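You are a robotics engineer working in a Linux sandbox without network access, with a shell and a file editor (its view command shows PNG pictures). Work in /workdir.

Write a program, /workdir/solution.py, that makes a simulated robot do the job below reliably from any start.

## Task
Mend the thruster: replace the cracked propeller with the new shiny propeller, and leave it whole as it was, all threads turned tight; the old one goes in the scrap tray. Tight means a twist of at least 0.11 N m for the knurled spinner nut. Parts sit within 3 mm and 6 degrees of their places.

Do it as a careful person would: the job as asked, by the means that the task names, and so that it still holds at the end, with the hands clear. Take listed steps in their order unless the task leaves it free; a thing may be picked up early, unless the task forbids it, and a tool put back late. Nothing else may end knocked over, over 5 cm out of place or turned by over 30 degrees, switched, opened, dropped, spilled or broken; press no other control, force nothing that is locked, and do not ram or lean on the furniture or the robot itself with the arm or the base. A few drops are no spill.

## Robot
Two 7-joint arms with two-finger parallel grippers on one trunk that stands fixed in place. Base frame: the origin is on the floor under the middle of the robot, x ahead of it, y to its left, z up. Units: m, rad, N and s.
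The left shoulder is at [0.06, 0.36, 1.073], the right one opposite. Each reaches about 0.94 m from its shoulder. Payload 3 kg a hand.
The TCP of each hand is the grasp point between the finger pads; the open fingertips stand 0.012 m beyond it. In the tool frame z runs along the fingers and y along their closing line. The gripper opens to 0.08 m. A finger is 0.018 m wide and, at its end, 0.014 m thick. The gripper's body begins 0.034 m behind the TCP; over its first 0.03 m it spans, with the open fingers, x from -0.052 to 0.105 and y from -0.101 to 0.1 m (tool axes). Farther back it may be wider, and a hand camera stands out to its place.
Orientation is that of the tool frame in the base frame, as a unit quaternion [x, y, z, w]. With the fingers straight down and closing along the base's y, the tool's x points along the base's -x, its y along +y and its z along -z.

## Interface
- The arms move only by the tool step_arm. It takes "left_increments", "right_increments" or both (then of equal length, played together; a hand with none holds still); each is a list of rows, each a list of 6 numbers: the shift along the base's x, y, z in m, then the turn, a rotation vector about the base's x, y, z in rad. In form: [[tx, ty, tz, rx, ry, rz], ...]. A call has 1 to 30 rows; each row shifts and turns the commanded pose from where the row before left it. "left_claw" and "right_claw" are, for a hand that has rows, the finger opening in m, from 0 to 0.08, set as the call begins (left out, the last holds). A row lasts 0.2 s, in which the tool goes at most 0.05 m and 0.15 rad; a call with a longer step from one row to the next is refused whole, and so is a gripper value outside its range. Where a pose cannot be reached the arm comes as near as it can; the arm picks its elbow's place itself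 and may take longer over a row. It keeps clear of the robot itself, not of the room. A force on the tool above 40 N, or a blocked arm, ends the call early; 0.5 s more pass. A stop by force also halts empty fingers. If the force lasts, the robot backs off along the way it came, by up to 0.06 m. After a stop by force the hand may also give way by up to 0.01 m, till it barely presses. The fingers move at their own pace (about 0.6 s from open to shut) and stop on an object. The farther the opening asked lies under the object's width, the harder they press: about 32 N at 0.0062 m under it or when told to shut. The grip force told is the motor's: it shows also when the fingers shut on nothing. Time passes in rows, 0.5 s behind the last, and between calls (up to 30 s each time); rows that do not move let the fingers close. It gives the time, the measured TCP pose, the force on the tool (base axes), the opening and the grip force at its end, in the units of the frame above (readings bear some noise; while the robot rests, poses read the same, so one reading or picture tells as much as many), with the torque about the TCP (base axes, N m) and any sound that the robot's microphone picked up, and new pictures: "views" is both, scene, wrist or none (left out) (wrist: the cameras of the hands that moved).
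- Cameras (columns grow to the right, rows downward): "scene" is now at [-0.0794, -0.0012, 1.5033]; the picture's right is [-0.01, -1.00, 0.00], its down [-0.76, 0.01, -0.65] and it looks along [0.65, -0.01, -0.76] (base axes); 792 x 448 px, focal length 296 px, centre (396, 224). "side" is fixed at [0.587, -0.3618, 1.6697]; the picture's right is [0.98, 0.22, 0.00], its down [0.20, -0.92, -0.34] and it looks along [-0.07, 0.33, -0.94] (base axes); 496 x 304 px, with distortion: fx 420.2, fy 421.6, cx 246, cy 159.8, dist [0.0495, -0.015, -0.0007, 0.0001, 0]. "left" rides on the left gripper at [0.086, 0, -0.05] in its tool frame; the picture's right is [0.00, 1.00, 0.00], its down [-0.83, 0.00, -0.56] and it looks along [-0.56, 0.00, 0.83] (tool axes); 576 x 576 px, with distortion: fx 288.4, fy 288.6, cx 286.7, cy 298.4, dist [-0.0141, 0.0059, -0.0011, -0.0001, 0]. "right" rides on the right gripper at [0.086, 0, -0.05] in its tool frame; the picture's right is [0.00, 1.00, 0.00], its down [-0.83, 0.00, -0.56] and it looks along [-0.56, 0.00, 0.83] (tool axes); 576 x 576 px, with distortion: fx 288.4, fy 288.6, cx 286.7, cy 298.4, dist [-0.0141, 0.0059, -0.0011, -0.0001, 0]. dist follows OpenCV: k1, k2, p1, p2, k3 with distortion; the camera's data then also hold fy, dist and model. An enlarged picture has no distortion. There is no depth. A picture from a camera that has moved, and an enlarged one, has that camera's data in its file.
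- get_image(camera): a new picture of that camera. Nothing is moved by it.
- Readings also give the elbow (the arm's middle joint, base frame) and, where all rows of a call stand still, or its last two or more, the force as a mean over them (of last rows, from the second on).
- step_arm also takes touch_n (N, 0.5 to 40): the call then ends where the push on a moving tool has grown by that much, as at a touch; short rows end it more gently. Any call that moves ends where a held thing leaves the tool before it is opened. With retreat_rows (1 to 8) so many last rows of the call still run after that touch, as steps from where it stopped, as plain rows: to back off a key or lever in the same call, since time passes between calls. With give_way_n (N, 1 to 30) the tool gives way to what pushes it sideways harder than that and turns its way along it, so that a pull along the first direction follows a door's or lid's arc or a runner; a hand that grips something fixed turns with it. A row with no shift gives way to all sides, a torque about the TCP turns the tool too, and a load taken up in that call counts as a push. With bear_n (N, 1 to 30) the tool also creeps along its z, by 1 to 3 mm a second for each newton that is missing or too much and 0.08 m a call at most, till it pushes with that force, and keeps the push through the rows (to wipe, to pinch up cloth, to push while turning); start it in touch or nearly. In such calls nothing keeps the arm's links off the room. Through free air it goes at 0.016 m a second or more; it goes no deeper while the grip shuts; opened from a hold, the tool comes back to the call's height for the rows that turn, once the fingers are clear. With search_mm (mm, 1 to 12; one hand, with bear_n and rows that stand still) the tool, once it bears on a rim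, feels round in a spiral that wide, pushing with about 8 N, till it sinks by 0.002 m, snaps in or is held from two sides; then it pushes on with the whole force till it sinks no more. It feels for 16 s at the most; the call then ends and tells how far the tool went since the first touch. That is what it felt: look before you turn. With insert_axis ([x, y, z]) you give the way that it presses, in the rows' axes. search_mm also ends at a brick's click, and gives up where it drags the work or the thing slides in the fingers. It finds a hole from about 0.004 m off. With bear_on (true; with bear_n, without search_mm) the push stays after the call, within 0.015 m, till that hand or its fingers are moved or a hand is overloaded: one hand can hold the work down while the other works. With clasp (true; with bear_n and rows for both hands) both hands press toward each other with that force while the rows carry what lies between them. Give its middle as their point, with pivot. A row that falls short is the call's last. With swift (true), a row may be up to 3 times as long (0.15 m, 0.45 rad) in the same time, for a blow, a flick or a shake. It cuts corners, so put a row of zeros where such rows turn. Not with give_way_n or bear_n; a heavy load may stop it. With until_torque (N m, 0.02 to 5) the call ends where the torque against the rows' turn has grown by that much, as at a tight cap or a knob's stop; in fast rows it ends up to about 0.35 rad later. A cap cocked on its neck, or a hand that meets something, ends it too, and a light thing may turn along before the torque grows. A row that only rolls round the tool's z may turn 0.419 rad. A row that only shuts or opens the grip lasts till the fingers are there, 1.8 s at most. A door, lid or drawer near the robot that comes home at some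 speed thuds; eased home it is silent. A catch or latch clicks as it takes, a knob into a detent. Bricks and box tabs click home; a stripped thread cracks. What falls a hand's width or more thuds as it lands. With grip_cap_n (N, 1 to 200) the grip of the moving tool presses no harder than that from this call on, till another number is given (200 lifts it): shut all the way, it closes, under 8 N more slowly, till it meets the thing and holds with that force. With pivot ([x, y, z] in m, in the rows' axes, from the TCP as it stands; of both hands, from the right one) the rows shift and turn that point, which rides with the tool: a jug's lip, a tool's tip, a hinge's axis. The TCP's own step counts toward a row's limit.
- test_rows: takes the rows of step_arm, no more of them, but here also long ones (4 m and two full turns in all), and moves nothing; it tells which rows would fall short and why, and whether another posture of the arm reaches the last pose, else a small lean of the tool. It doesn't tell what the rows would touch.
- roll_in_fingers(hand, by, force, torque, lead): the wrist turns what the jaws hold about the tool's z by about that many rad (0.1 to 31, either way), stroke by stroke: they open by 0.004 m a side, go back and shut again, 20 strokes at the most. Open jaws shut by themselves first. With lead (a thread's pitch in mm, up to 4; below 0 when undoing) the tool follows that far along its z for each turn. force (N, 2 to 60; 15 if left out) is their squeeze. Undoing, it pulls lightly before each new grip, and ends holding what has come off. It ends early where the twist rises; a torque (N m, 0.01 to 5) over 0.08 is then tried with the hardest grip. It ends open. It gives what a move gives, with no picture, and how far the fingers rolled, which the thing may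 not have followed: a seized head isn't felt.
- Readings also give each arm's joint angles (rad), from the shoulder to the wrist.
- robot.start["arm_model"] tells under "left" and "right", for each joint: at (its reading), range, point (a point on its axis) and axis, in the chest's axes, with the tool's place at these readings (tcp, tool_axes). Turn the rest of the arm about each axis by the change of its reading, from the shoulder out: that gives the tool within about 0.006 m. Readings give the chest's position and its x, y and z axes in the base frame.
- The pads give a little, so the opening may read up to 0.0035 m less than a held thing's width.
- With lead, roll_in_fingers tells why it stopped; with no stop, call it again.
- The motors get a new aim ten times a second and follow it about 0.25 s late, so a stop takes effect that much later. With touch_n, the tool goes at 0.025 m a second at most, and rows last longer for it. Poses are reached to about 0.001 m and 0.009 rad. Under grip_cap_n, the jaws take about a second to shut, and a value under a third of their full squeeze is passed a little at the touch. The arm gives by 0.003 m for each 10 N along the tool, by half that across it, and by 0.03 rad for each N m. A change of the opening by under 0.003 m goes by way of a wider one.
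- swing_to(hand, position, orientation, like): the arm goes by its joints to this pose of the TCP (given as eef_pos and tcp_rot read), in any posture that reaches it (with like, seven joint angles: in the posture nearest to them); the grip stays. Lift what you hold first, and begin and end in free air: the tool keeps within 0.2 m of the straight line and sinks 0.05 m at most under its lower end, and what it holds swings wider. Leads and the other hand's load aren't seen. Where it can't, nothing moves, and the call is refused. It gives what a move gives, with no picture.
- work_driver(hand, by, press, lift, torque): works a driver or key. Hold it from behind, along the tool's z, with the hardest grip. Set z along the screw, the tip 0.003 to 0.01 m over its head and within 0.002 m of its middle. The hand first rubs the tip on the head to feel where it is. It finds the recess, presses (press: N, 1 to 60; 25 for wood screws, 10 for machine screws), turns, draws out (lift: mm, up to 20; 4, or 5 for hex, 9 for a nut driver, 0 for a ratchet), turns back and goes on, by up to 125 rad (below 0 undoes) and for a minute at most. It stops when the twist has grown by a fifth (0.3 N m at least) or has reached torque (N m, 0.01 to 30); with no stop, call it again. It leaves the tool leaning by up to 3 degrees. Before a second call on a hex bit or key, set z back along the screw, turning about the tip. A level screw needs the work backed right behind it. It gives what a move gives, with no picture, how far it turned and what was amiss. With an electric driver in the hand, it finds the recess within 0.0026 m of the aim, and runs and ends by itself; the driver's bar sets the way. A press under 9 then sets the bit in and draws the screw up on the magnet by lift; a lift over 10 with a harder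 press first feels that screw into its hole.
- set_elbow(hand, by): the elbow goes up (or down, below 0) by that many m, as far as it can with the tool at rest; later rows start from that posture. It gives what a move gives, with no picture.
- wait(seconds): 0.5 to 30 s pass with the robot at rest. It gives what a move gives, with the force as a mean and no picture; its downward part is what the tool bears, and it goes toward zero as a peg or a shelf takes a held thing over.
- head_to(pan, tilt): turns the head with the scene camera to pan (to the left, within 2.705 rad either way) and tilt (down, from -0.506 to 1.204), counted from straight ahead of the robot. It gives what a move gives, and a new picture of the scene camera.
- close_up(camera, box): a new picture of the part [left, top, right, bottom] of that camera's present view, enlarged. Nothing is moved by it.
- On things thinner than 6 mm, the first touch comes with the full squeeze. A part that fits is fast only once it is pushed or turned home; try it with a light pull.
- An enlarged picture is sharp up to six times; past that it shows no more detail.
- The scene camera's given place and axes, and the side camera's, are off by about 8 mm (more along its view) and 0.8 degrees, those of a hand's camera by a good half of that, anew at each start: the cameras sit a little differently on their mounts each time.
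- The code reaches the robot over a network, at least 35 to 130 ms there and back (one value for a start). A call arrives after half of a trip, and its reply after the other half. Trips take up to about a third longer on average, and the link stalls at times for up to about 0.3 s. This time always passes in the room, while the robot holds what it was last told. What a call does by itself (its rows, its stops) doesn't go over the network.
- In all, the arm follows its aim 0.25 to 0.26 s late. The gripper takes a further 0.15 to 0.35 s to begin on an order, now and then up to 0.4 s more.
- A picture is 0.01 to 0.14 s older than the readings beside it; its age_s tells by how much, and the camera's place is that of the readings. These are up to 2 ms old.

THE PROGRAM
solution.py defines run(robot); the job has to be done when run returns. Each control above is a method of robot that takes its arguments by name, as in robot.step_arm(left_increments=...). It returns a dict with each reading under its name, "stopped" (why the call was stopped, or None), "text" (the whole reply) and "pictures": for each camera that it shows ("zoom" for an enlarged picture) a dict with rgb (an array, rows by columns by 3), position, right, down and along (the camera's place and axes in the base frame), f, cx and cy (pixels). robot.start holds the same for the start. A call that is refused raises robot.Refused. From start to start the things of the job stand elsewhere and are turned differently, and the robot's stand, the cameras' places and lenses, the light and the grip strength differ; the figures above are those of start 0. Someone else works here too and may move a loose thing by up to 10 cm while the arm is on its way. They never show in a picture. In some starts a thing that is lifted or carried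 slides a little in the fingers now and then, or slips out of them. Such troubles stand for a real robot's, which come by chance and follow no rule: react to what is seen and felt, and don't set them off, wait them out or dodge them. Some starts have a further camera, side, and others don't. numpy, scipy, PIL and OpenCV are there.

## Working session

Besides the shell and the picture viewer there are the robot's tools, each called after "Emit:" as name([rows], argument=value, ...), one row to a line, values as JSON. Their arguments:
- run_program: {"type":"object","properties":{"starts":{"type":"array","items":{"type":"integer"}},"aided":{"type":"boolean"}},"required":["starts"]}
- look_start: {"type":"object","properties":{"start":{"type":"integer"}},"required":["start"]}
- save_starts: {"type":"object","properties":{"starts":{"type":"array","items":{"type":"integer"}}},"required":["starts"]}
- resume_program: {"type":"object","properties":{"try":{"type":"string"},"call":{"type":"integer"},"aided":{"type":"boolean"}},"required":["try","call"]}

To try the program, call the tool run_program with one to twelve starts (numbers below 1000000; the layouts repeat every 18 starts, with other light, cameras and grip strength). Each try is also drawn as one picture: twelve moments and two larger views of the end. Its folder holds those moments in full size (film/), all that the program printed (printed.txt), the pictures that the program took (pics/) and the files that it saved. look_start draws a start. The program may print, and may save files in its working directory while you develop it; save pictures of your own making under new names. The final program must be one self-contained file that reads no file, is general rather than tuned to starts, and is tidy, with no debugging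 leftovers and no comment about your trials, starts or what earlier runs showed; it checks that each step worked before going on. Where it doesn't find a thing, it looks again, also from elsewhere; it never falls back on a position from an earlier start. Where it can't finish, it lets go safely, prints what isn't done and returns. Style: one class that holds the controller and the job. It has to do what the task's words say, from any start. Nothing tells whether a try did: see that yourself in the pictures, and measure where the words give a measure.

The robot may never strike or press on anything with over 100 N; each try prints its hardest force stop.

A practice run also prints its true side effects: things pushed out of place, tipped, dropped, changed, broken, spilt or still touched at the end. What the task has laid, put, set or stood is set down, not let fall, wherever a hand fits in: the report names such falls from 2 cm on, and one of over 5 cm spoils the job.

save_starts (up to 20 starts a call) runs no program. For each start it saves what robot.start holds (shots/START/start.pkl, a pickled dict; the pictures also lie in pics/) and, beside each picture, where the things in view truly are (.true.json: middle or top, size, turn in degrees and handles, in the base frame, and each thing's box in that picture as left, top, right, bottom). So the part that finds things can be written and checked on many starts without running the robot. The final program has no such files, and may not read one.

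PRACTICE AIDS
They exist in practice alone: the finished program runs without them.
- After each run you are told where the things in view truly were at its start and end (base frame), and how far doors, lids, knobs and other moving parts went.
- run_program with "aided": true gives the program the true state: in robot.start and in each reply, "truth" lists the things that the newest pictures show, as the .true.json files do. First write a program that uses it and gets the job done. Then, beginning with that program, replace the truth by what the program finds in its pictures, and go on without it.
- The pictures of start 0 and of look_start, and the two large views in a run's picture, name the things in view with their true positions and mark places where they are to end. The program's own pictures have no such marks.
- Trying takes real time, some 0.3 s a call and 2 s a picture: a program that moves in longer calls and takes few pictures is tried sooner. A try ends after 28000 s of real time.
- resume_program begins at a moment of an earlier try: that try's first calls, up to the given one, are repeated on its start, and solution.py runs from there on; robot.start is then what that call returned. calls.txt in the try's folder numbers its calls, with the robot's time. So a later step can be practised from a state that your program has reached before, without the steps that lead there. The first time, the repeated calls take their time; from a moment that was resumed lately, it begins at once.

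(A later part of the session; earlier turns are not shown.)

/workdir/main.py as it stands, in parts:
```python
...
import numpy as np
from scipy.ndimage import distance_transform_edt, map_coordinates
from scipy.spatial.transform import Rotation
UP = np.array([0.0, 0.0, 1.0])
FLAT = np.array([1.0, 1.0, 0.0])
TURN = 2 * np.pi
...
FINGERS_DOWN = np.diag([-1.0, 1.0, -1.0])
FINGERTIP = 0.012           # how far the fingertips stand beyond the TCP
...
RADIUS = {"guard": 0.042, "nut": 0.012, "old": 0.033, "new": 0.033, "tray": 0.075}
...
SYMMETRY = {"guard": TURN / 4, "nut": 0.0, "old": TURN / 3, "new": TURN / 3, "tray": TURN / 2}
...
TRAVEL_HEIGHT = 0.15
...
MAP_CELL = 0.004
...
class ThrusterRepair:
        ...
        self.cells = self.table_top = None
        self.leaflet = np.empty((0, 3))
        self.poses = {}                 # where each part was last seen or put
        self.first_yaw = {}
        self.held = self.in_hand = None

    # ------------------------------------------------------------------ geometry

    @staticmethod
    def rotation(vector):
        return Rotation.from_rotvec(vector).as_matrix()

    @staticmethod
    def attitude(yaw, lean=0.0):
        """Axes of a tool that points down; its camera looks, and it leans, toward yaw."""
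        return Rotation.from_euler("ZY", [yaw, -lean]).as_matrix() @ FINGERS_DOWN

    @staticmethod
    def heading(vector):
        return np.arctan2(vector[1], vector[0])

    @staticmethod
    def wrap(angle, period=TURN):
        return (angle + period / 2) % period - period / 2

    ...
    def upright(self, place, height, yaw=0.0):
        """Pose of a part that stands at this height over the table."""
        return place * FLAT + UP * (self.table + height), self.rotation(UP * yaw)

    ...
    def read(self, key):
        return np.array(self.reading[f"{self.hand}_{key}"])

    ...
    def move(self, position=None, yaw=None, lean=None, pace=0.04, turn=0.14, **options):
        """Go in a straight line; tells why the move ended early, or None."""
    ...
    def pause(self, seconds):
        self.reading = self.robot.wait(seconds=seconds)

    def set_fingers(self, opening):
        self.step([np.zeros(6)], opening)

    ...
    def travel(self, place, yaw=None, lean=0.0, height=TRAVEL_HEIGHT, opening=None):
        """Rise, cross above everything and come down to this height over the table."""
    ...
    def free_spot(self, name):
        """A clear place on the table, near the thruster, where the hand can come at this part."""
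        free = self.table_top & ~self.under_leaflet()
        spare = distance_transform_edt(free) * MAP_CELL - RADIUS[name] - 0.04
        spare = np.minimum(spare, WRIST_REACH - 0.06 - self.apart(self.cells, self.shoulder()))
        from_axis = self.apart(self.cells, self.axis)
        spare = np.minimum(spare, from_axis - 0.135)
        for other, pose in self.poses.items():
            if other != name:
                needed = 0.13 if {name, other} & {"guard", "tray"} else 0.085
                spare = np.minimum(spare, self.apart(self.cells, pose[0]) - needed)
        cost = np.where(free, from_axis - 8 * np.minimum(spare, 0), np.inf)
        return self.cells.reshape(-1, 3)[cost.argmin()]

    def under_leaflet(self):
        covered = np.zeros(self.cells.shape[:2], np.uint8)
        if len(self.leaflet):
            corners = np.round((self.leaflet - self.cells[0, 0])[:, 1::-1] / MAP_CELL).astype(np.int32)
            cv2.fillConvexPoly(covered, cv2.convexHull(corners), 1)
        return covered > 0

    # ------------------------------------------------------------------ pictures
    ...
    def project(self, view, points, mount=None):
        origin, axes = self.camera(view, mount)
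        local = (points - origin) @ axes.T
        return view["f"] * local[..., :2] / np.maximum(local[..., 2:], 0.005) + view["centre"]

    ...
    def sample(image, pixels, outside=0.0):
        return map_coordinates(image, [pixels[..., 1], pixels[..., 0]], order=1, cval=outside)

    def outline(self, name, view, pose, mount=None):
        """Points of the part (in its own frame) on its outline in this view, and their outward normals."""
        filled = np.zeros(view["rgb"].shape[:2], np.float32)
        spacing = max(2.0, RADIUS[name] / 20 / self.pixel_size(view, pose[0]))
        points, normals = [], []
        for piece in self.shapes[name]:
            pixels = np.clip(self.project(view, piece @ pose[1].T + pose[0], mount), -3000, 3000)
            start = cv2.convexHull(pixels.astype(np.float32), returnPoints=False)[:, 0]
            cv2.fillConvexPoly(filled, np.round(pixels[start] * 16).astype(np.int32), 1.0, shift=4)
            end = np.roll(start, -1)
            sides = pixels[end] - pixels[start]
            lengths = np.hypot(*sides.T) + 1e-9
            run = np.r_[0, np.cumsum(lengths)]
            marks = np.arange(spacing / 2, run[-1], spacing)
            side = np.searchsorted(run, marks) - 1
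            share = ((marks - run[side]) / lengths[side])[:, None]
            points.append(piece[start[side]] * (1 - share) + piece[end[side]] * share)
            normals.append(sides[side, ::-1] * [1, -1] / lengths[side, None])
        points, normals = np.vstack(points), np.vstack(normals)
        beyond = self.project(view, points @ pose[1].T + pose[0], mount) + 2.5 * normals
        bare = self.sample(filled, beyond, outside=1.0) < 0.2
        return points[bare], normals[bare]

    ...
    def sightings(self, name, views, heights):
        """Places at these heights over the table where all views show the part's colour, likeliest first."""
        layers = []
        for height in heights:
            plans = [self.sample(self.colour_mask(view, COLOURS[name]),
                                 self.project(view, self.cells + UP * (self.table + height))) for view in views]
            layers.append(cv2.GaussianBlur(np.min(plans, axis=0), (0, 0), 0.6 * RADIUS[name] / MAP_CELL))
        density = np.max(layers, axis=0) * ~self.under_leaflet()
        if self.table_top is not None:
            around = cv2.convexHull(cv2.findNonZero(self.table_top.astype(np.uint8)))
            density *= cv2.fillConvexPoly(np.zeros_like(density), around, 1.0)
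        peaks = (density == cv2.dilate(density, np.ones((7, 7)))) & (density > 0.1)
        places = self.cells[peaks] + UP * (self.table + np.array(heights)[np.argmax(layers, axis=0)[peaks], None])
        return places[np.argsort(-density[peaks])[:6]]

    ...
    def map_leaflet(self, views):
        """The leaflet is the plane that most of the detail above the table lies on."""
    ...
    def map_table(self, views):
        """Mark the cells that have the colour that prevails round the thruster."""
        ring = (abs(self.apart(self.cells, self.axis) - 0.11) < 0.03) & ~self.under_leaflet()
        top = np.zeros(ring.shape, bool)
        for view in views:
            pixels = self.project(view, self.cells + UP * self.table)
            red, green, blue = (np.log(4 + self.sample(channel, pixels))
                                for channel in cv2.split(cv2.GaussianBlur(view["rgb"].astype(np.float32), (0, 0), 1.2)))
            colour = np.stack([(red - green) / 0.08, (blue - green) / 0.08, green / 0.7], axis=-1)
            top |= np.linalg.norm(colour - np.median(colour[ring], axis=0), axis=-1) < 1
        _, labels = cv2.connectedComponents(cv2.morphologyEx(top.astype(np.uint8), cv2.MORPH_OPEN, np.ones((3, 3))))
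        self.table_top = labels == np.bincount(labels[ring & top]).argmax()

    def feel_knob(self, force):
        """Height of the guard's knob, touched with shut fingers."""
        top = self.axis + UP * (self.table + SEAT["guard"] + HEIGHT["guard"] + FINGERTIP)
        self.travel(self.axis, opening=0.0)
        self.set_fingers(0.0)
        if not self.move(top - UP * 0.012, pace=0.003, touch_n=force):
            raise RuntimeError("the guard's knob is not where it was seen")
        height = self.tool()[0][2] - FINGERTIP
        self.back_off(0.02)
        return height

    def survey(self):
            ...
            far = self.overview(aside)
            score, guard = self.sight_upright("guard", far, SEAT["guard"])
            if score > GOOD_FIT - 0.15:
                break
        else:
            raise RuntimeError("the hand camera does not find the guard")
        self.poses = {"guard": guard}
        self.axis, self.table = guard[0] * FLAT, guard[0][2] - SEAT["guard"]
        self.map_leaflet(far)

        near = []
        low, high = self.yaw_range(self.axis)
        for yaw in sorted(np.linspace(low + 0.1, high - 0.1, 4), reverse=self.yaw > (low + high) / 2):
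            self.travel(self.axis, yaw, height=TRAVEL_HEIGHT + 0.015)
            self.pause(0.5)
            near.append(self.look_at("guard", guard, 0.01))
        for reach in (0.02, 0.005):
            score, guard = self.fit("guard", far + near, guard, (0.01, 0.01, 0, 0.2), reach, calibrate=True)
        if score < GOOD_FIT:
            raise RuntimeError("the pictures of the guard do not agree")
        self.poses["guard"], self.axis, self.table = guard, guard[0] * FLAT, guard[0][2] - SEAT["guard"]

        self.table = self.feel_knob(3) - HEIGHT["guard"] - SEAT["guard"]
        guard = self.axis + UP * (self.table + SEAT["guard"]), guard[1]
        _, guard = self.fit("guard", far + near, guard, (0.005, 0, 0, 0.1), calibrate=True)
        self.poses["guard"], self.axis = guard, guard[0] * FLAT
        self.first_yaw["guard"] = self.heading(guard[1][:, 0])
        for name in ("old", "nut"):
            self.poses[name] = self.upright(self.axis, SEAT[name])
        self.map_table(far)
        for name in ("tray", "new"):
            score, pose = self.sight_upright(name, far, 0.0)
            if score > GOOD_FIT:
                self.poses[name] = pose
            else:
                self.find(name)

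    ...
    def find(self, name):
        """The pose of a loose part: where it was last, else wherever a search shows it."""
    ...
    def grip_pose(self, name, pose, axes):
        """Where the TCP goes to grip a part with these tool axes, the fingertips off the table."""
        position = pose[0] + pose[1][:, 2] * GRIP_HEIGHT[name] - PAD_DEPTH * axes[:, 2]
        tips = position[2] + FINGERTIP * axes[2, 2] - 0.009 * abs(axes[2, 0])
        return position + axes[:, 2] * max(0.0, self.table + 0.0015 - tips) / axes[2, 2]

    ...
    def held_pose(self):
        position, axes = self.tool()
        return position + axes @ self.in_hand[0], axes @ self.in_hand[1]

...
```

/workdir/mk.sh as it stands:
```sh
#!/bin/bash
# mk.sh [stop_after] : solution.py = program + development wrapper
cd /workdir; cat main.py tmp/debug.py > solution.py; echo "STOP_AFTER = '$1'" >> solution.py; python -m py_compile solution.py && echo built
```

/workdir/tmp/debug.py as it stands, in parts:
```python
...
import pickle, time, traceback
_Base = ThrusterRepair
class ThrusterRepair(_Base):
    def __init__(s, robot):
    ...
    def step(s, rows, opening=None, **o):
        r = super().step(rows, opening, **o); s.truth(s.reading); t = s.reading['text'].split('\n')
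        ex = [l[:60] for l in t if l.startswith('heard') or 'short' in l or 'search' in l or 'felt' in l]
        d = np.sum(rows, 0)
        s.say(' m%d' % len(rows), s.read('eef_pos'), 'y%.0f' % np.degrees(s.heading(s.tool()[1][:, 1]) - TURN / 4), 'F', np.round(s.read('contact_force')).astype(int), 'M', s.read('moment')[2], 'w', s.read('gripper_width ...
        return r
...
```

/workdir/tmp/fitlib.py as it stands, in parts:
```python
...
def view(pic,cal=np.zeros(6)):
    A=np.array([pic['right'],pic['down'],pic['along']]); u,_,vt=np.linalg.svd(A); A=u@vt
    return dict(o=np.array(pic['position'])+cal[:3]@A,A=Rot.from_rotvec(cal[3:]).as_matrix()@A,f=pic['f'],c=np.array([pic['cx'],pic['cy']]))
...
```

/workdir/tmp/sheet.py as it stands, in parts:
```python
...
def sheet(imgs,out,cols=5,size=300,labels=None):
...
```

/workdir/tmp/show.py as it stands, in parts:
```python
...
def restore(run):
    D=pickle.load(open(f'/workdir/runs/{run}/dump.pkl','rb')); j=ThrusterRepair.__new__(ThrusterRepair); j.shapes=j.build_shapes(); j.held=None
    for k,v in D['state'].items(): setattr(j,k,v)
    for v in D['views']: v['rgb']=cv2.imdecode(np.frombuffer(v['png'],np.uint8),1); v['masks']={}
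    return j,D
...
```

View /workdir/tmp/sheet.png

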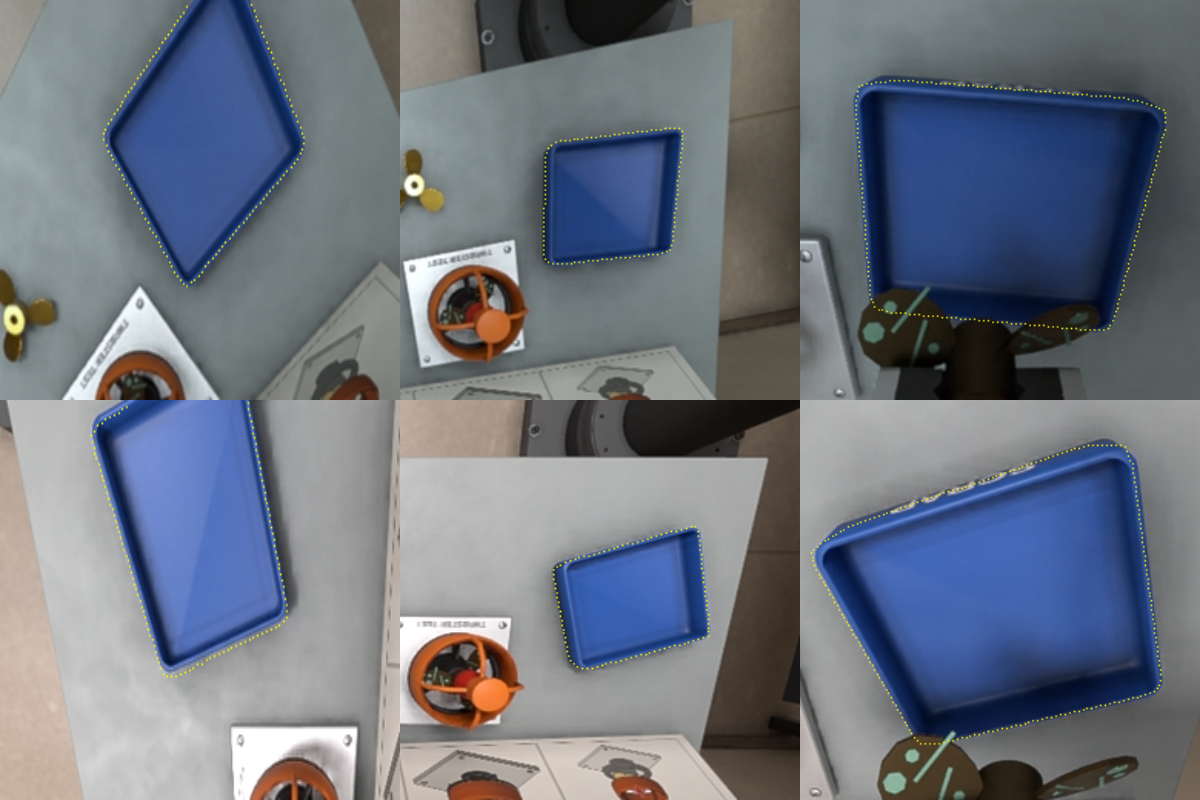

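```bash
cd /workdir; sed -i "s/    for v in D\['views'\]: v\['rgb'\]=/    j.shoulder=lambda hand=None:np.array([0.06,0.36 if j.hand=='left' else -0.36,1.073])\n    for v in D['views']: v['rgb']=/" tmp/show.py
cat > tmp/maps.py <<'E'
import sys; sys.path.insert(0,'/workdir/tmp')
from show import *
ims=[]
for r in sys.argv[1:]:
    j,D=restore(r); v=D['views'][3]
    im=j.project(v,j.cells+UP*j.table).astype(np.float32); o=cv2.remap(v['rgb'],im[...,0],im[...,1],1)
    o[j.table_top]=o[j.table_top]//2+np.array([0,100,0],np.uint8); o[j.under_leaflet()]//=np.array([1,2,2],np.uint8)
    for n,c in(('guard',(255,255,0)),('nut',(255,0,255))):
        p=j.free_spot(n); j.poses[n]=j.upright(p,0); u=((p-j.cells[0,0])/MAP_CELL).round().astype(int); cv2.circle(o,(int(u[1]),int(u[0])),int(RADIUS[n]/MAP_CELL),c,1)
    ims.append(cv2.resize(o[::-1,::-1],None,fx=2,fy=2))
sheet(ims,'/workdir/tmp/sheet.png',3,420,sys.argv[1:])
E
python tmp/maps.py 013_start{1,9,10,13,15,16}
```

```text
(no output)
```

View /workdir/tmp/sheet.png

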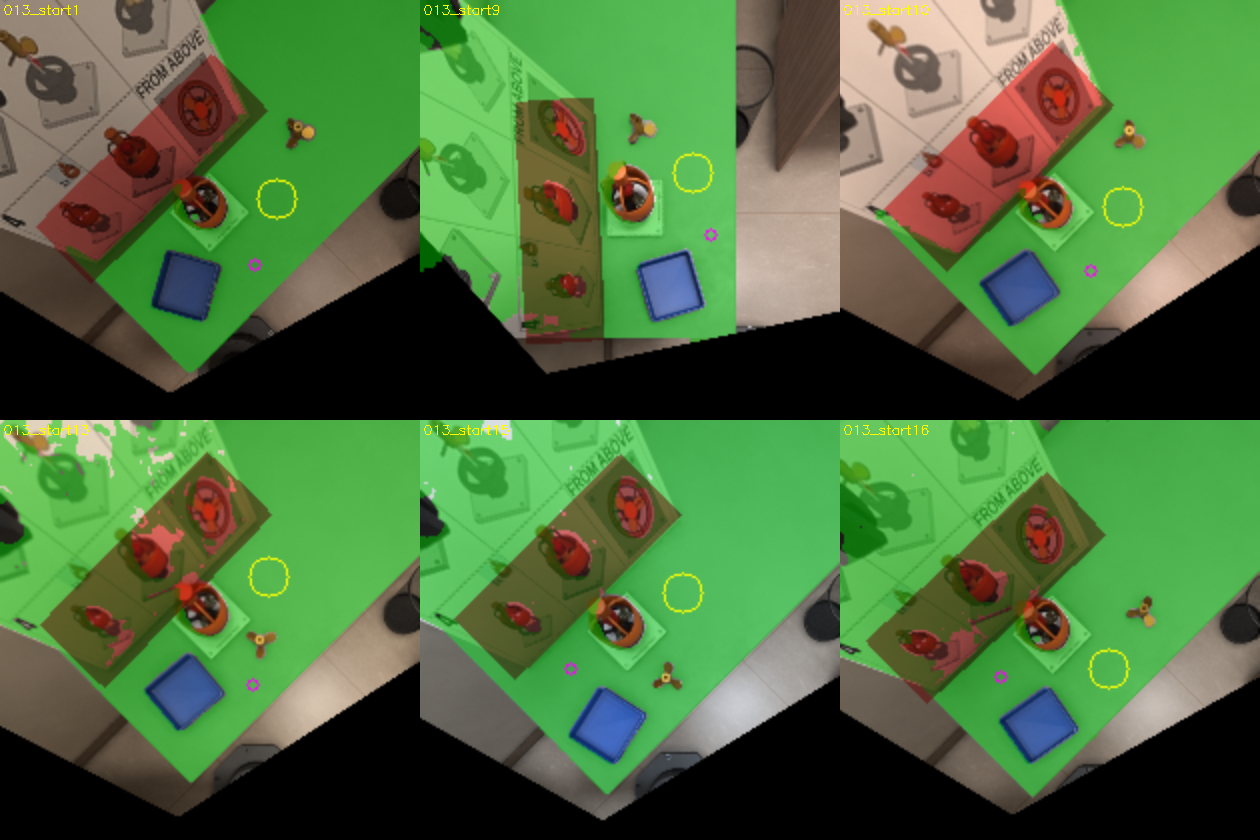

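```bash
cd /workdir; python - <<'E'
s=open('main.py').read()
def rep(a,b,n=1):
    global s
    assert s.count(a)>=1,a
    s=s.replace(a,b)
rep("from scipy.ndimage import distance_transform_edt,","from scipy.ndimage import binary_fill_holes, distance_transform_edt,")
rep("""        free = self.table_top & ~self.under_leaflet()
        spare = distance_transform_edt(free) * MAP_CELL - RADIUS[name] - 0.04
""","""        spare = distance_transform_edt(self.table_top) * MAP_CELL - RADIUS[name] - 0.03
        spare = np.minimum(spare, distance_transform_edt(~self.under_leaflet()) * MAP_CELL - 0.09)
""")
rep("""        cost = np.where(free, from_axis - 8 * np.minimum(spare, 0), np.inf)
        return self.cells.reshape(-1, 3)[cost.argmin()]""","""        from_edge = distance_transform_edt(binary_fill_holes(self.table_top)) * MAP_CELL
        cost = from_axis - 8 * np.minimum(spare, 0) - 2.5 * np.minimum(from_edge, 0.11)
        return self.cells[self.table_top][cost[self.table_top].argmin()]""")
rep("""            top |= np.linalg.norm(colour - np.median(colour[ring], axis=0), axis=-1) < 1
""","""            hidden = self.fill_hull(view["rgb"].shape[:2], self.project(view, self.leaflet))
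            top |= ((np.linalg.norm(colour - np.median(colour[ring], axis=0), axis=-1) < 1)
                    & (self.sample(hidden, pixels) < 0.5))
""")
rep("""        covered = np.zeros(self.cells.shape[:2], np.uint8)
        if len(self.leaflet):
            corners = np.round((self.leaflet - self.cells[0, 0])[:, 1::-1] / MAP_CELL).astype(np.int32)
            cv2.fillConvexPoly(covered, cv2.convexHull(corners), 1)
        return covered > 0
""","""        return self.fill_hull(self.cells.shape[:2], (self.leaflet - self.cells[0, 0])[:, 1::-1] / MAP_CELL) > 0
""")
rep("""    def outline(self, name""","""    @staticmethod
    def fill_hull(size, pixels):
        image = np.zeros(size, np.float32)
        if len(pixels):
            cv2.fillConvexPoly(image, cv2.convexHull(np.clip(pixels, -3000, 3000).round().astype(np.int32)), 1.0)
        return image

    def outline(self, name""")
rep("""            around = cv2.convexHull(cv2.findNonZero(self.table_top.astype(np.uint8)))
            density *= cv2.fillConvexPoly(np.zeros_like(density), around, 1.0)
""","""            density *= self.fill_hull(density.shape, np.argwhere(self.table_top)[:, ::-1])
""")
rep("""        self.map_table(far)
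""","""        self.map_leaflet(far)
        self.map_table(far)
""")
rep("""        self.travel(self.axis, opening=0.0)
        self.set_fingers(0.0)
        if not self.move(top - UP * 0.012, pace=0.003, touch_n=force):""","""        self.travel(self.axis, height=TRAVEL_HEIGHT + 0.015, opening=0.0)
        self.set_fingers(0.0)
        if not self.move(top - UP * 0.018, pace=0.004, touch_n=force):""")
rep("self.travel(self.axis, yaw, height=TRAVEL_HEIGHT + 0.015)","self.travel(self.axis, yaw, height=TRAVEL_HEIGHT + 0.015)")
open('main.py','w').write(s)
d=open('tmp/debug.py').read()
d=d.replace("_Base = ThrusterRepair","_Base = ThrusterRepair\nnp.set_printoptions(suppress=True, linewidth=200)").replace("(r or '')[-70:]","(r or '')[r.find(':') + 2:][:48] if r else ''")
open('tmp/debug.py','w').write(d)
E
./mk.sh
```

```text
built
```

Emit:
run_program(starts=[0,9,13], aided=true)

```text
start 0: the program ran to its end; ended at 80 s after 74 calls; force stops 0; side effects: none; picture: runs/014_start0/film.png
truly, at the start (base frame, m): shiny propeller middle [0.722, -0.217, 0.753], turned 78.0 degrees; knurled spinner nut middle [0.636, 0.0, 0.825], turned -45.0 degrees; duct guard middle [0.636, 0.0, 0.823], turned -45.0 degrees; cracked propeller middle [0.641, -0.004, 0.801], turned -45.0 degrees; scrap tray top [0.462, 0.014, 0.744], turned -35.0 degrees; thruster leaflet middle [0.747, 0.131, 0.873], turned -43.0 degrees; scrap tray middle [0.462, 0.014, 0.752], turned -35.0 degrees
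truly, at the end (base frame, m): shiny propeller middle [0.722, -0.217, 0.753], turned 78.0 degrees; knurled spinner nut middle [0.636, 0.0, 0.825], turned -45.0 degrees; duct guard middle [0.621, -0.137, 0.782], turned -55.0 degrees; cracked propeller middle [0.641, -0.004, 0.801], turned -45.0 degrees; scrap tray top [0.462, 0.014, 0.744], turned -35.0 degrees; thruster leaflet middle [0.747, 0.131, 0.873], turned -43.0 degrees; scrap tray middle [0.462, 0.014, 0.752], turned -35.0 degrees
Trouble: row 1 steps farther than a row can; nothing moved
Trouble: row 1 steps farther than a row can; nothing moved
Trouble: row 1 steps farther than a row can; nothing moved
Trouble: row 1 steps farther than a row can; nothing moved
Trouble: row 1 steps farther than a row can; nothing moved
Not done: take off the nut; put the cracked propeller in the scrap tray; fit the new propeller; screw the nut on tight; snap the guard back on

start 9: the program ran to its end; ended at 269 s after 203 calls; force stops 0; side effects: none; picture: runs/014_start9/film.png
truly, at the start (base frame, m): shiny propeller middle [0.705, 0.436, 0.753], turned -95.0 degrees; knurled spinner nut middle [0.55, 0.45, 0.825], turned 0.0 degrees; duct guard middle [0.55, 0.45, 0.823], turned 0.0 degrees; cracked propeller middle [0.556, 0.45, 0.801], turned 0.0 degrees; scrap tray top [0.395, 0.379, 0.744], turned 17.0 degrees; thruster leaflet middle [0.523, 0.62, 0.873], turned 2.0 degrees; scrap tray middle [0.395, 0.379, 0.752], turned 17.0 degrees
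truly, at the end (base frame, m): shiny propeller middle [0.705, 0.436, 0.753], turned -95.0 degrees; knurled spinner nut middle [0.753, 0.369, 0.751], turned 39.0 degrees; duct guard middle [0.625, 0.341, 0.782], turned 0.0 degrees; cracked propeller middle [0.556, 0.45, 0.801], turned 0.0 degrees; scrap tray top [0.395, 0.379, 0.744], turned 17.0 degrees; scrap tray middle [0.395, 0.379, 0.752], turned 17.0 degrees; thruster leaflet middle [0.523, 0.62, 0.873], turned 2.0 degrees
Trouble: there is no room for the hand at the cracked propeller
Trouble: there is no room for the hand at the cracked propeller
Trouble: there is no room for the hand at the cracked propeller
Trouble: there is no room for the hand at the cracked propeller
Trouble: there is no room for the hand at the cracked propeller
Not done: put the cracked propeller in the scrap tray; fit the new propeller; screw the nut on tight; snap the guard back on

start 13: the program ran to its end; ended at 82 s after 72 calls; force stops 0; side effects: none; picture: runs/014_start13/film.png
truly, at the start (base frame, m): shiny propeller middle [0.586, -0.097, 0.753], turned 176.0 degrees; knurled spinner nut middle [0.636, 0.0, 0.825], turned -45.0 degrees; duct guard middle [0.636, 0.0, 0.823], turned -45.0 degrees; cracked propeller middle [0.641, -0.004, 0.801], turned -45.0 degrees; scrap tray top [0.493, 0.048, 0.744], turned -50.0 degrees; thruster leaflet middle [0.753, 0.126, 0.873], turned -45.0 degrees; scrap tray middle [0.493, 0.048, 0.752], turned -50.0 degrees
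truly, at the end (base frame, m): shiny propeller middle [0.586, -0.097, 0.753], turned 176.0 degrees; knurled spinner nut middle [0.636, 0.0, 0.825], turned -45.0 degrees; duct guard middle [0.72, -0.137, 0.782], turned -55.0 degrees; cracked propeller middle [0.641, -0.004, 0.801], turned -45.0 degrees; scrap tray top [0.493, 0.048, 0.744], turned -50.0 degrees; thruster leaflet middle [0.753, 0.126, 0.873], turned -45.0 degrees; scrap tray middle [0.493, 0.048, 0.752], turned -50.0 degrees
Trouble: row 1 steps farther than a row can; nothing moved
Trouble: row 1 steps farther than a row can; nothing moved
Trouble: row 1 steps farther than a row can; nothing moved
Trouble: row 1 steps farther than a row can; nothing moved
Trouble: row 1 steps farther than a row can; nothing moved
Not done: take off the nut; put the cracked propeller in the scrap tray; fit the new propeller; screw the nut on tight; snap the guard back on
```

```bash
cd /workdir; cat > tmp/ed.py <<'E'
class Ed:
    def __init__(s,f='/workdir/main.py'): s.f=f; s.s=open(f).read()
    def __call__(s,a,b):
        assert s.s.count(a)==1,(s.s.count(a),a)
        s.s=s.s.replace(a,b)
    def between(s,a,b,new):
        assert s.s.count(a)==1,(s.s.count(a),a); i=s.s.index(a); j=s.s.index(b,i+len(a)); s.s=s.s[:i]+new+s.s[j:]
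    def save(s): open(s.f,'w').write(s.s)
E
python - <<'E'
import sys; sys.path.insert(0,'tmp')
from ed import Ed
e=Ed()
e("""        self.lean = np.arctan2(-self.aim_axes[2, 0], -self.aim_axes[2, 2])
""","""        self.lean = np.arctan2(-self.aim_axes[2, 0], -self.aim_axes[2, 2])
        if self.aim_axes[2, 2] < -np.cos(0.02):
            self.lean, self.aim_axes = 0.0, self.attitude(self.yaw)
""")
e("""        boxes = np.array([[[-0.010, -half - 0.015, -0.012], [0.010, half + 0.015, FINGERTIP]],
                          [[-0.012, -half - 0.040, -0.034], [0.012, half + 0.040, -0.012]],""",
"""        boxes = np.array([[[-0.010, half - 0.008, -0.012], [0.010, half + 0.015, FINGERTIP]],
                          [[-0.012, half - 0.008, -0.034], [0.012, half + 0.040, -0.012]],""")
e("""        outside = np.maximum(np""","""        local[..., 1] = abs(local[..., 1])
        outside = np.maximum(np""")
e("""        self.move(self.grip_pose("nut", self.poses["nut"], FINGERS_DOWN), yaw, 0.0, turn=0.4)
""","""        position = self.grip_pose("nut", self.poses["nut"], FINGERS_DOWN)
        if np.linalg.norm(position - self.aim) > 0.004 or self.lean:
            self.move(position, lean=0.0, pace=0.01, touch_n=8)
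        self.move(position, yaw, turn=0.4)
""")
e("""cost += 40 * max(0.0, 0.014 - room) + 0.03 * abs(yaw - self.yaw)""","""cost += 40 * max(0.0, 0.014 - room) + 0.03 * abs(yaw - self.yaw) + 0.02 * (yaw - (low + high) / 2) ** 2""")
e("""        self.poses[name] = pose
        return pose
""","""        if name in self.poses and SYMMETRY[name]:
            alike = [pose[1] @ self.rotation(UP * turn) for turn in np.arange(0, TURN - 0.1, SYMMETRY[name])]
            pose = pose[0], max(alike, key=lambda axes: np.trace(axes.T @ self.poses[name][1]))
        self.poses[name] = pose
        return pose
""")
e("""        yaws = np.arange(-TURN, TURN, TURN / 36)
        if yaw is not None:
            yaws = yaw - self.heading(FINGERS_DOWN @ held_axes[:, 0]) + SYMMETRY[name] * np.arange(-6, 7)
""","""        turns, unturned = np.arange(-36, 37) * TURN / 36, self.yaw
        if yaw is not None:
            turns, unturned = np.arange(-6, 7) * SYMMETRY[name], yaw - self.heading(FINGERS_DOWN @ held_axes[:, 0])
""")
e("""            for hand_yaw in yaws:
                position = place * FLAT - self.attitude(hand_yaw, lean) @ offset * FLAT
                options.append((10 * abs(lean - level), position + UP * (self.table + height - depth), hand_yaw, lean))
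""","""            for turn in turns:
                position = place * FLAT - self.attitude(unturned + turn, lean) @ offset * FLAT
                cost = 10 * abs(lean - level) + 0.4 * (name == "guard") * abs(self.wrap(turn))
                options.append((cost, position + UP * (self.table + height - depth), unturned + turn, lean))
""")
e("""            self.pause(2.0)
            self.poses[name] = self.upright(self.aim, 0.0)
""","""            self.pause(2.0)
            self.poses[name] = self.aim * FLAT + UP * self.table, self.held_pose()[1]
""")
e.save()
E
./mk.sh; sed -n '/STEP <lambda>/,$p' runs/014_start9/log.txt | cut -c1-150 | sed -n '1,32p;75,100p'
```

```text
built
  36.0 STEP <lambda> table 0.7403 axis [0.54923104 0.45026492 0.        ]
  38.3  m1 [0.5484 0.4505 0.8964] y-170 F [0 0 1] M 0.02 w 0.0447   
  39.1  m1 [0.5483 0.4502 0.8897] y-170 F [ 0  0 -1] M -0.01 w 0.0447   
  39.8  m1 [0.5482 0.4506 0.8897] y-170 F [0 0 1] M 0.03 w 0.0447   
  43.2  m6 [0.5487 0.4501 0.8606] y-170 F [0 0 0] M 0.01 w 0.0447 {'touch_n': 6}  
  45.5  m1 [0.5487 0.4501 0.8607] y-170 F [ 0 -1  1] M -0.03 w 0.0447   
  46.3  m1 [0.5489 0.4504 0.8595] y-170 F [0 0 1] M -0.01 w 0.0447   
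  47.3  m1 [0.5491 0.4492 0.8611] y-170 F [-1  0  0] M -0.02 w 0.0447   
  48.0  m1 [0.5493 0.4505 0.86  ] y-170 F [-1  0 -1] M -0.01 w 0.0447   
  49.7  m1 [0.5494 0.4495 0.8601] y-170 F [ 0 -3 -1] M -0.01 w 0.0246   
  49.7 SPOT guard [0.624 0.34  0.   ]
  51.1  m4 [0.5488 0.4508 0.9295] y-170 F [0 0 0] M -0.03 w 0.0246   ['heard: pop']
  52.5  m4 [0.6239 0.3386 0.9288] y-170 F [0 0 0] M 0.0 w 0.0246   
  53.5 FIT guard [9] 0.84 [0.6235 0.3391 0.8493] tilt 1 yaw -0 err [ 0.2  0.2 -0.2] dyaw -0 ttilt 0
  54.4  m1 [0.6237 0.3387 0.9288] y-170 F [ 0  0 -1] M -0.01 w 0.0246   
  56.1  m5 [0.6238 0.3395 0.8379] y-170 F [0 0 0] M 0.02 w 0.0246   
  58.3  m7 [0.6249 0.3401 0.8198] y-170 F [0 0 0] M -0.02 w 0.0246 {'touch_n': 3} the force on the tool changed by as much as was  
  59.4  m1 [0.6244 0.3409 0.8198] y-170 F [0 0 0] M -0.01 w 0.0402   
  60.4  m2 [0.6235 0.3406 0.8546] y-170 F [ 1  0 -1] M 0.0 w 0.0402   
  60.4 STEP <lambda> table 0.7403 axis [0.54923104 0.45026492 0.        ]
  61.4  m2 [0.6237 0.3411 0.8892] y-170 F [ 0  0 -1] M 0.0 w 0.0402   
  62.7  m4 [0.5489 0.4522 0.8889] y-170 F [0 0 0] M 0.01 w 0.0382   
  63.5  m1 [0.5489 0.4519 0.889 ] y-170 F [0 0 0] M 0.0 w 0.0382   
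  64.4  m2 [0.5489 0.4496 0.8291] y-173 F [0 0 0] M 0.0 w 0.0382   
  65.2  m1 [0.5492 0.4514 0.8279] y-173 F [0 0 1] M -0.02 w 0.0382   
  66.0  m1 [0.5481 0.4508 0.8269] y-173 F [ 0  0 -1] M -0.01 w 0.0382   
  66.7  m1 [0.5487 0.4496 0.8269] y-173 F [1 0 1] M 0.01 w 0.0382   
  67.5  m1 [0.5497 0.4503 0.828 ] y-173 F [1 0 1] M 0.0 w 0.0382   
  68.6  m1 [0.5497 0.4499 0.8278] y-173 F [ 0 -2  0] M 0.01 w 0.0222   
  68.6 AXIS [0.5493 0.45  ] h 0.0740 [0.55, 0.45, 0.825] 0.0
  72.6  m17 [0.5501 0.45   0.829 ] y-258 F [-1 -2  3] M -0.07 w 0.0216   
  73.8  m1 [0.55   0.45   0.8281] y-258 F [-1 -1  0] M -0.01 w 0.0375   
 136.2  m3 [0.5498 0.451  0.8326] y-257 F [4 1 0] M -0.03 w 0.0217 {'touch_n': 5} the force on the tool changed by as much as was  
 137.0  m1 [0.5498 0.451  0.8326] y-257 F [ 6  6 -2] M 0.04 w 0.0217   
 138.6  m1 [0.5499 0.4511 0.8326] y-257 F [1 0 0] M 0.01 w 0.0378   
 141.7  m13 [0.548  0.4484 0.8331] y-174 F [0 0 0] M 0.01 w 0.0378   
 142.5  m1 [0.5498 0.4491 0.8333] y-173 F [0 0 0] M 0.01 w 0.0378   
 143.2  m1 [0.5493 0.4501 0.8323] y-173 F [ 0 -1  0] M -0.03 w 0.0378   
 144.4  m1 [0.5494 0.4498 0.8322] y-173 F [0 0 1] M 0.02 w 0.0221   
 144.4 AXIS [0.5493 0.4497] h 0.0785 [0.55, 0.45, 0.83] 178.0
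 148.5  m17 [0.5502 0.4501 0.8329] y-258 F [0 1 2] M 0.01 w 0.0218   
 149.8  m3 [0.5502 0.4501 0.833 ] y-258 F [ 0  0 -1] M 0.06 w 0.0218 {'touch_n': 5} the force on the tool changed by as much as was  
 150.6  m1 [0.5501 0.4501 0.833 ] y-258 F [ 5  3 -2] M 0.0 w 0.0216   
 152.2  m1 [0.5501 0.4501 0.8331] y-258 F [0 0 0] M 0.01 w 0.0378   
 155.2  m12 [0.5485 0.4492 0.8331] y-167 F [1 0 1] M 0.0 w 0.0378   
 155.9  m1 [0.5492 0.4498 0.8332] y-167 F [0 0 1] M 0.03 w 0.0378   
 157.1  m1 [0.5492 0.45   0.8332] y-167 F [0 0 1] M 0.03 w 0.0216   
 157.1 AXIS [0.5493 0.4499] h 0.0793 [0.55, 0.45, 0.831] 89.0
 161.0  m16 [0.5498 0.4507 0.8342] y-257 F [1 3 3] M -0.06 w 0.0216   
 162.1  m3 [0.5498 0.4507 0.8343] y-257 F [4 1 0] M 0.0 w 0.0216 {'touch_n': 5} the force on the tool changed by as much as was  
 162.8  m1 [0.5498 0.4507 0.8343] y-257 F [3 6 1] M -0.01 w 0.0216   
 164.6  m1 [0.5498 0.4507 0.8343] y-257 F [ 0  0 -1] M 0.01 w 0.0376   
 167.8  m13 [0.5483 0.4489 0.8336] y-174 F [0 0 1] M 0.01 w 0.0376   
 168.5  m1 [0.5491 0.4491 0.8338] y-173 F [0 0 0] M -0.05 w 0.0376   
 169.3  m1 [0.5491 0.4491 0.8339] y-173 F [0 0 0] M -0.02 w 0.0376   
 170.0  m1 [0.5495 0.4509 0.8338] y-173 F [ 0  0 -1] M 0.0 w 0.0376   
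 170.8  m1 [0.5491 0.4494 0.8336] y-173 F [-1  0 -1] M -0.03 w 0.0376   
 172.0  m1 [0.5489 0.4498 0.8337] y-173 F [0 2 0] M 0.02 w 0.0218   
```

Emit:
run_program(starts=[0,9,13], aided=true)

```text
start 0: the program ran to its end; ended at 1057 s after 807 calls; force stops 0; side effects: none; picture: runs/015_start0/film.png
truly, at the start (base frame, m): shiny propeller middle [0.722, -0.217, 0.753], turned 78.0 degrees; knurled spinner nut middle [0.636, 0.0, 0.825], turned -45.0 degrees; duct guard middle [0.636, 0.0, 0.823], turned -45.0 degrees; cracked propeller middle [0.641, -0.004, 0.801], turned -45.0 degrees; scrap tray top [0.462, 0.014, 0.744], turned -35.0 degrees; thruster leaflet middle [0.747, 0.131, 0.873], turned -43.0 degrees; scrap tray middle [0.462, 0.014, 0.752], turned -35.0 degrees
truly, at the end (base frame, m): shiny propeller middle [0.722, -0.217, 0.753], turned 78.0 degrees; knurled spinner nut middle [0.754, -0.149, 0.751], turned -98.0 degrees; duct guard middle [0.626, -0.137, 0.782], turned -45.0 degrees; cracked propeller middle [0.466, 0.01, 0.757], turned -46.0 degrees; scrap tray top [0.462, 0.014, 0.744], turned -35.0 degrees; thruster leaflet middle [0.747, 0.131, 0.873], turned -43.0 degrees
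Trouble: the cracked propeller is nowhere to be seen
Trouble: the cracked propeller is nowhere to be seen
Trouble: the cracked propeller is nowhere to be seen
Trouble: the cracked propeller is nowhere to be seen
Trouble: the cracked propeller is nowhere to be seen
Not done: put the cracked propeller in the scrap tray; fit the new propeller; screw the nut on tight; snap the guard back on

start 9: the program ran to its end; ended at 995 s after 760 calls; force stops 0; side effects: none; picture: runs/015_start9/film.png
truly, at the start (base frame, m): shiny propeller middle [0.705, 0.436, 0.753], turned -95.0 degrees; knurled spinner nut middle [0.55, 0.45, 0.825], turned 0.0 degrees; duct guard middle [0.55, 0.45, 0.823], turned 0.0 degrees; cracked propeller middle [0.556, 0.45, 0.801], turned 0.0 degrees; scrap tray top [0.395, 0.379, 0.744], turned 17.0 degrees; thruster leaflet middle [0.523, 0.62, 0.873], turned 2.0 degrees; scrap tray middle [0.395, 0.379, 0.752], turned 17.0 degrees
truly, at the end (base frame, m): shiny propeller middle [0.705, 0.436, 0.753], turned -95.0 degrees; knurled spinner nut middle [0.758, 0.372, 0.751], turned 50.0 degrees; duct guard middle [0.63, 0.339, 0.782], turned 0.0 degrees; cracked propeller middle [0.4, 0.378, 0.757], turned -6.0 degrees; scrap tray top [0.395, 0.379, 0.744], turned 17.0 degrees; thruster leaflet middle [0.523, 0.62, 0.873], turned 2.0 degrees
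Trouble: the cracked propeller is nowhere to be seen
Trouble: the cracked propeller is nowhere to be seen
Trouble: the cracked propeller is nowhere to be seen
Trouble: the cracked propeller is nowhere to be seen
Trouble: the cracked propeller is nowhere to be seen
Not done: put the cracked propeller in the scrap tray; fit the new propeller; screw the nut on tight; snap the guard back on

start 13: the program ran to its end; ended at 845 s after 606 calls; force stops 0; side effects: none; picture: runs/015_start13/film.png
truly, at the start (base frame, m): shiny propeller middle [0.586, -0.097, 0.753], turned 176.0 degrees; knurled spinner nut middle [0.636, 0.0, 0.825], turned -45.0 degrees; duct guard middle [0.636, 0.0, 0.823], turned -45.0 degrees; cracked propeller middle [0.641, -0.004, 0.801], turned -45.0 degrees; scrap tray top [0.493, 0.048, 0.744], turned -50.0 degrees; thruster leaflet middle [0.753, 0.126, 0.873], turned -45.0 degrees; scrap tray middle [0.493, 0.048, 0.752], turned -50.0 degrees
truly, at the end (base frame, m): shiny propeller middle [0.631, -0.002, 0.801], turned -166.0 degrees; knurled spinner nut middle [0.636, 0.0, 0.825], turned -148.0 degrees; duct guard middle [0.636, 0.0, 0.823], turned -45.0 degrees; cracked propeller middle [0.498, 0.046, 0.757], turned -31.0 degrees; scrap tray top [0.494, 0.048, 0.744], turned -50.0 degrees; thruster leaflet middle [0.753, 0.126, 0.873], turned -45.0 degrees; scrap tray middle [0.494, 0.048, 0.752], turned -50.0 degrees
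Trouble: the cracked propeller is nowhere to be seen
Trouble: the cracked propeller is nowhere to be seen
The thruster is mended.
```

```bash
cd /workdir; for s in 0 9 13; do echo == $s; sed -n '/STEP scrap/,$p' runs/015_start$s/log.txt | grep -v " m[0-9]" | head -11 | cut -c1-150; done
```

```text
== 0
 173.0 STEP scrap_old_propeller table 0.7403 axis [0.63620328 0.0003499  0.        ]
 181.8 UPR(0s) tray [11, 12] 0.79 [0.462  0.0149 0.7389] tilt 1 yaw 144 err [-0.   0.8 -1.1] dyaw -1 ttilt 0
 184.7 FIT old [13] 0.12 [0.6373 0.0009 0.7883] tilt 0 yaw -7 err [0.6 0.7 0.3] dyaw 38 ttilt 0
 184.7 FIT old [13] 0.08 [0.6373 0.001  0.7883] tilt 0 yaw 24 err [0.5 0.7 0.3] dyaw -51 ttilt 0
 184.7 FIT old [13] 0.20 [0.6365 0.0001 0.7883] tilt 0 yaw 43 err [-0.2 -0.1  0.3] dyaw -32 ttilt 0
 184.7 FIT old [13] 0.96 [0.6365 0.0004 0.7883] tilt 0 yaw 75 err [-0.3  0.1  0.3] dyaw -0 ttilt 0
 184.7 FIT old [13] 0.96 [0.6365 0.0004 0.7883] tilt 0 yaw 75 err [-0.3  0.1  0.3] dyaw -0 ttilt 0
 184.7 FIT old [13] 0.29 [0.6365 0.0006 0.7883] tilt 0 yaw 94 err [-0.2  0.3  0.3] dyaw 19 ttilt 0
 201.6 FIT old [14] 0.78 [0.4612 0.0124 0.8388] tilt 1 yaw 75 err [0.6 0.3 0.8] dyaw 0 ttilt 0
 215.7 UPR(0s) tray [15, 16] 0.98 [0.462  0.0143 0.7402] tilt 1 yaw 145 err [-0.1  0.2  0.2] dyaw -0 ttilt 0
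 221.3 UPR(0s) old [17, 18] 0.67 [0.4625 0.0144 0.7449] tilt 0 yaw 74 err [-0.4  0.2  0.9] dyaw 0 ttilt 0
== 9
 188.3 STEP scrap_old_propeller table 0.7404999999999999 axis [0.5492133  0.44969264 0.        ]
 198.7 UPR(0s) tray [11, 12] 0.97 [0.3936 0.3794 0.7395] tilt 1 yaw 17 err [-1.4  0.5 -0.5] dyaw -0 ttilt 0
 201.7 FIT old [13] 0.90 [0.5493 0.4501 0.7885] tilt 0 yaw -0 err [-0.7  0.1  0.5] dyaw -0 ttilt 0
 201.7 FIT old [13] 0.90 [0.5493 0.4501 0.7885] tilt 0 yaw -0 err [-0.7  0.1  0.5] dyaw -0 ttilt 0
 201.7 FIT old [13] 0.19 [0.5498 0.4496 0.7885] tilt 0 yaw 29 err [-0.2 -0.4  0.5] dyaw 29 ttilt 0
 201.7 FIT old [13] 0.19 [0.5492 0.4505 0.7885] tilt 0 yaw 70 err [-0.8  0.5  0.5] dyaw -50 ttilt 0
 201.7 FIT old [13] 0.25 [0.549  0.45   0.7885] tilt 0 yaw 89 err [-1.  -0.   0.5] dyaw -31 ttilt 0
 201.7 FIT old [13] 0.92 [0.5493 0.4501 0.7885] tilt 0 yaw 120 err [-0.7  0.1  0.5] dyaw -0 ttilt 0
 216.4 FIT old [14] 0.68 [0.3925 0.3807 0.8367] tilt 1 yaw 115 err [-1.4  0.4  0.7] dyaw -0 ttilt 0
 231.4 UPR(0s) tray [15, 16] 0.77 [0.3937 0.3789 0.7387] tilt 1 yaw 17 err [-1.4 -0.2 -1.3] dyaw -0 ttilt 0
 236.8 UPR(0s) old [17, 18] 0.69 [0.3936 0.379  0.7443] tilt 1 yaw 114 err [-0.2  0.3  0.3] dyaw 0 ttilt 0
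== 13
 177.4 STEP scrap_old_propeller table 0.7404999999999999 axis [ 0.63647188 -0.0001284   0.        ]
 186.8 UPR(0s) tray [11, 12] 0.92 [0.4934 0.0476 0.7391] tilt 0 yaw 130 err [ 0.5 -0.4 -0.9] dyaw -0 ttilt 0
 189.6 FIT old [13] 0.14 [ 0.6367 -0.0001  0.7885] tilt 0 yaw 0 err [-0.1 -0.4  0.5] dyaw 45 ttilt 0
 189.6 FIT old [13] 0.14 [0.6371 0.0002 0.7885] tilt 0 yaw 33 err [ 0.3 -0.   0.5] dyaw -42 ttilt 0
 189.6 FIT old [13] 0.19 [ 0.6363 -0.0005  0.7885] tilt 0 yaw 42 err [-0.5 -0.7  0.5] dyaw -33 ttilt 0
 189.6 FIT old [13] 0.85 [ 0.6364 -0.0001  0.7885] tilt 0 yaw 75 err [-0.4 -0.3  0.5] dyaw -0 ttilt 0
 189.6 FIT old [13] 0.85 [ 0.6364 -0.0001  0.7885] tilt 0 yaw 75 err [-0.4 -0.3  0.5] dyaw -0 ttilt 0
 189.6 FIT old [13] 0.24 [0.6369 0.0001 0.7885] tilt 0 yaw 94 err [ 0.1 -0.2  0.5] dyaw 19 ttilt 0
 203.2 FIT old [14] 0.66 [0.4921 0.0479 0.8373] tilt 1 yaw 89 err [ 0.1 -0.   0.3] dyaw -0 ttilt 0
 217.9 UPR(0s) tray [15, 16] 0.86 [0.4933 0.0478 0.7389] tilt 1 yaw 130 err [-0.5 -0.4 -1.1] dyaw -0 ttilt 0
 223.8 UPR(0s) old [17, 18] 0.63 [0.493  0.0481 0.7454] tilt 0 yaw 88 err [ 0.1 -1.   1.4] dyaw -1 ttilt 0
```

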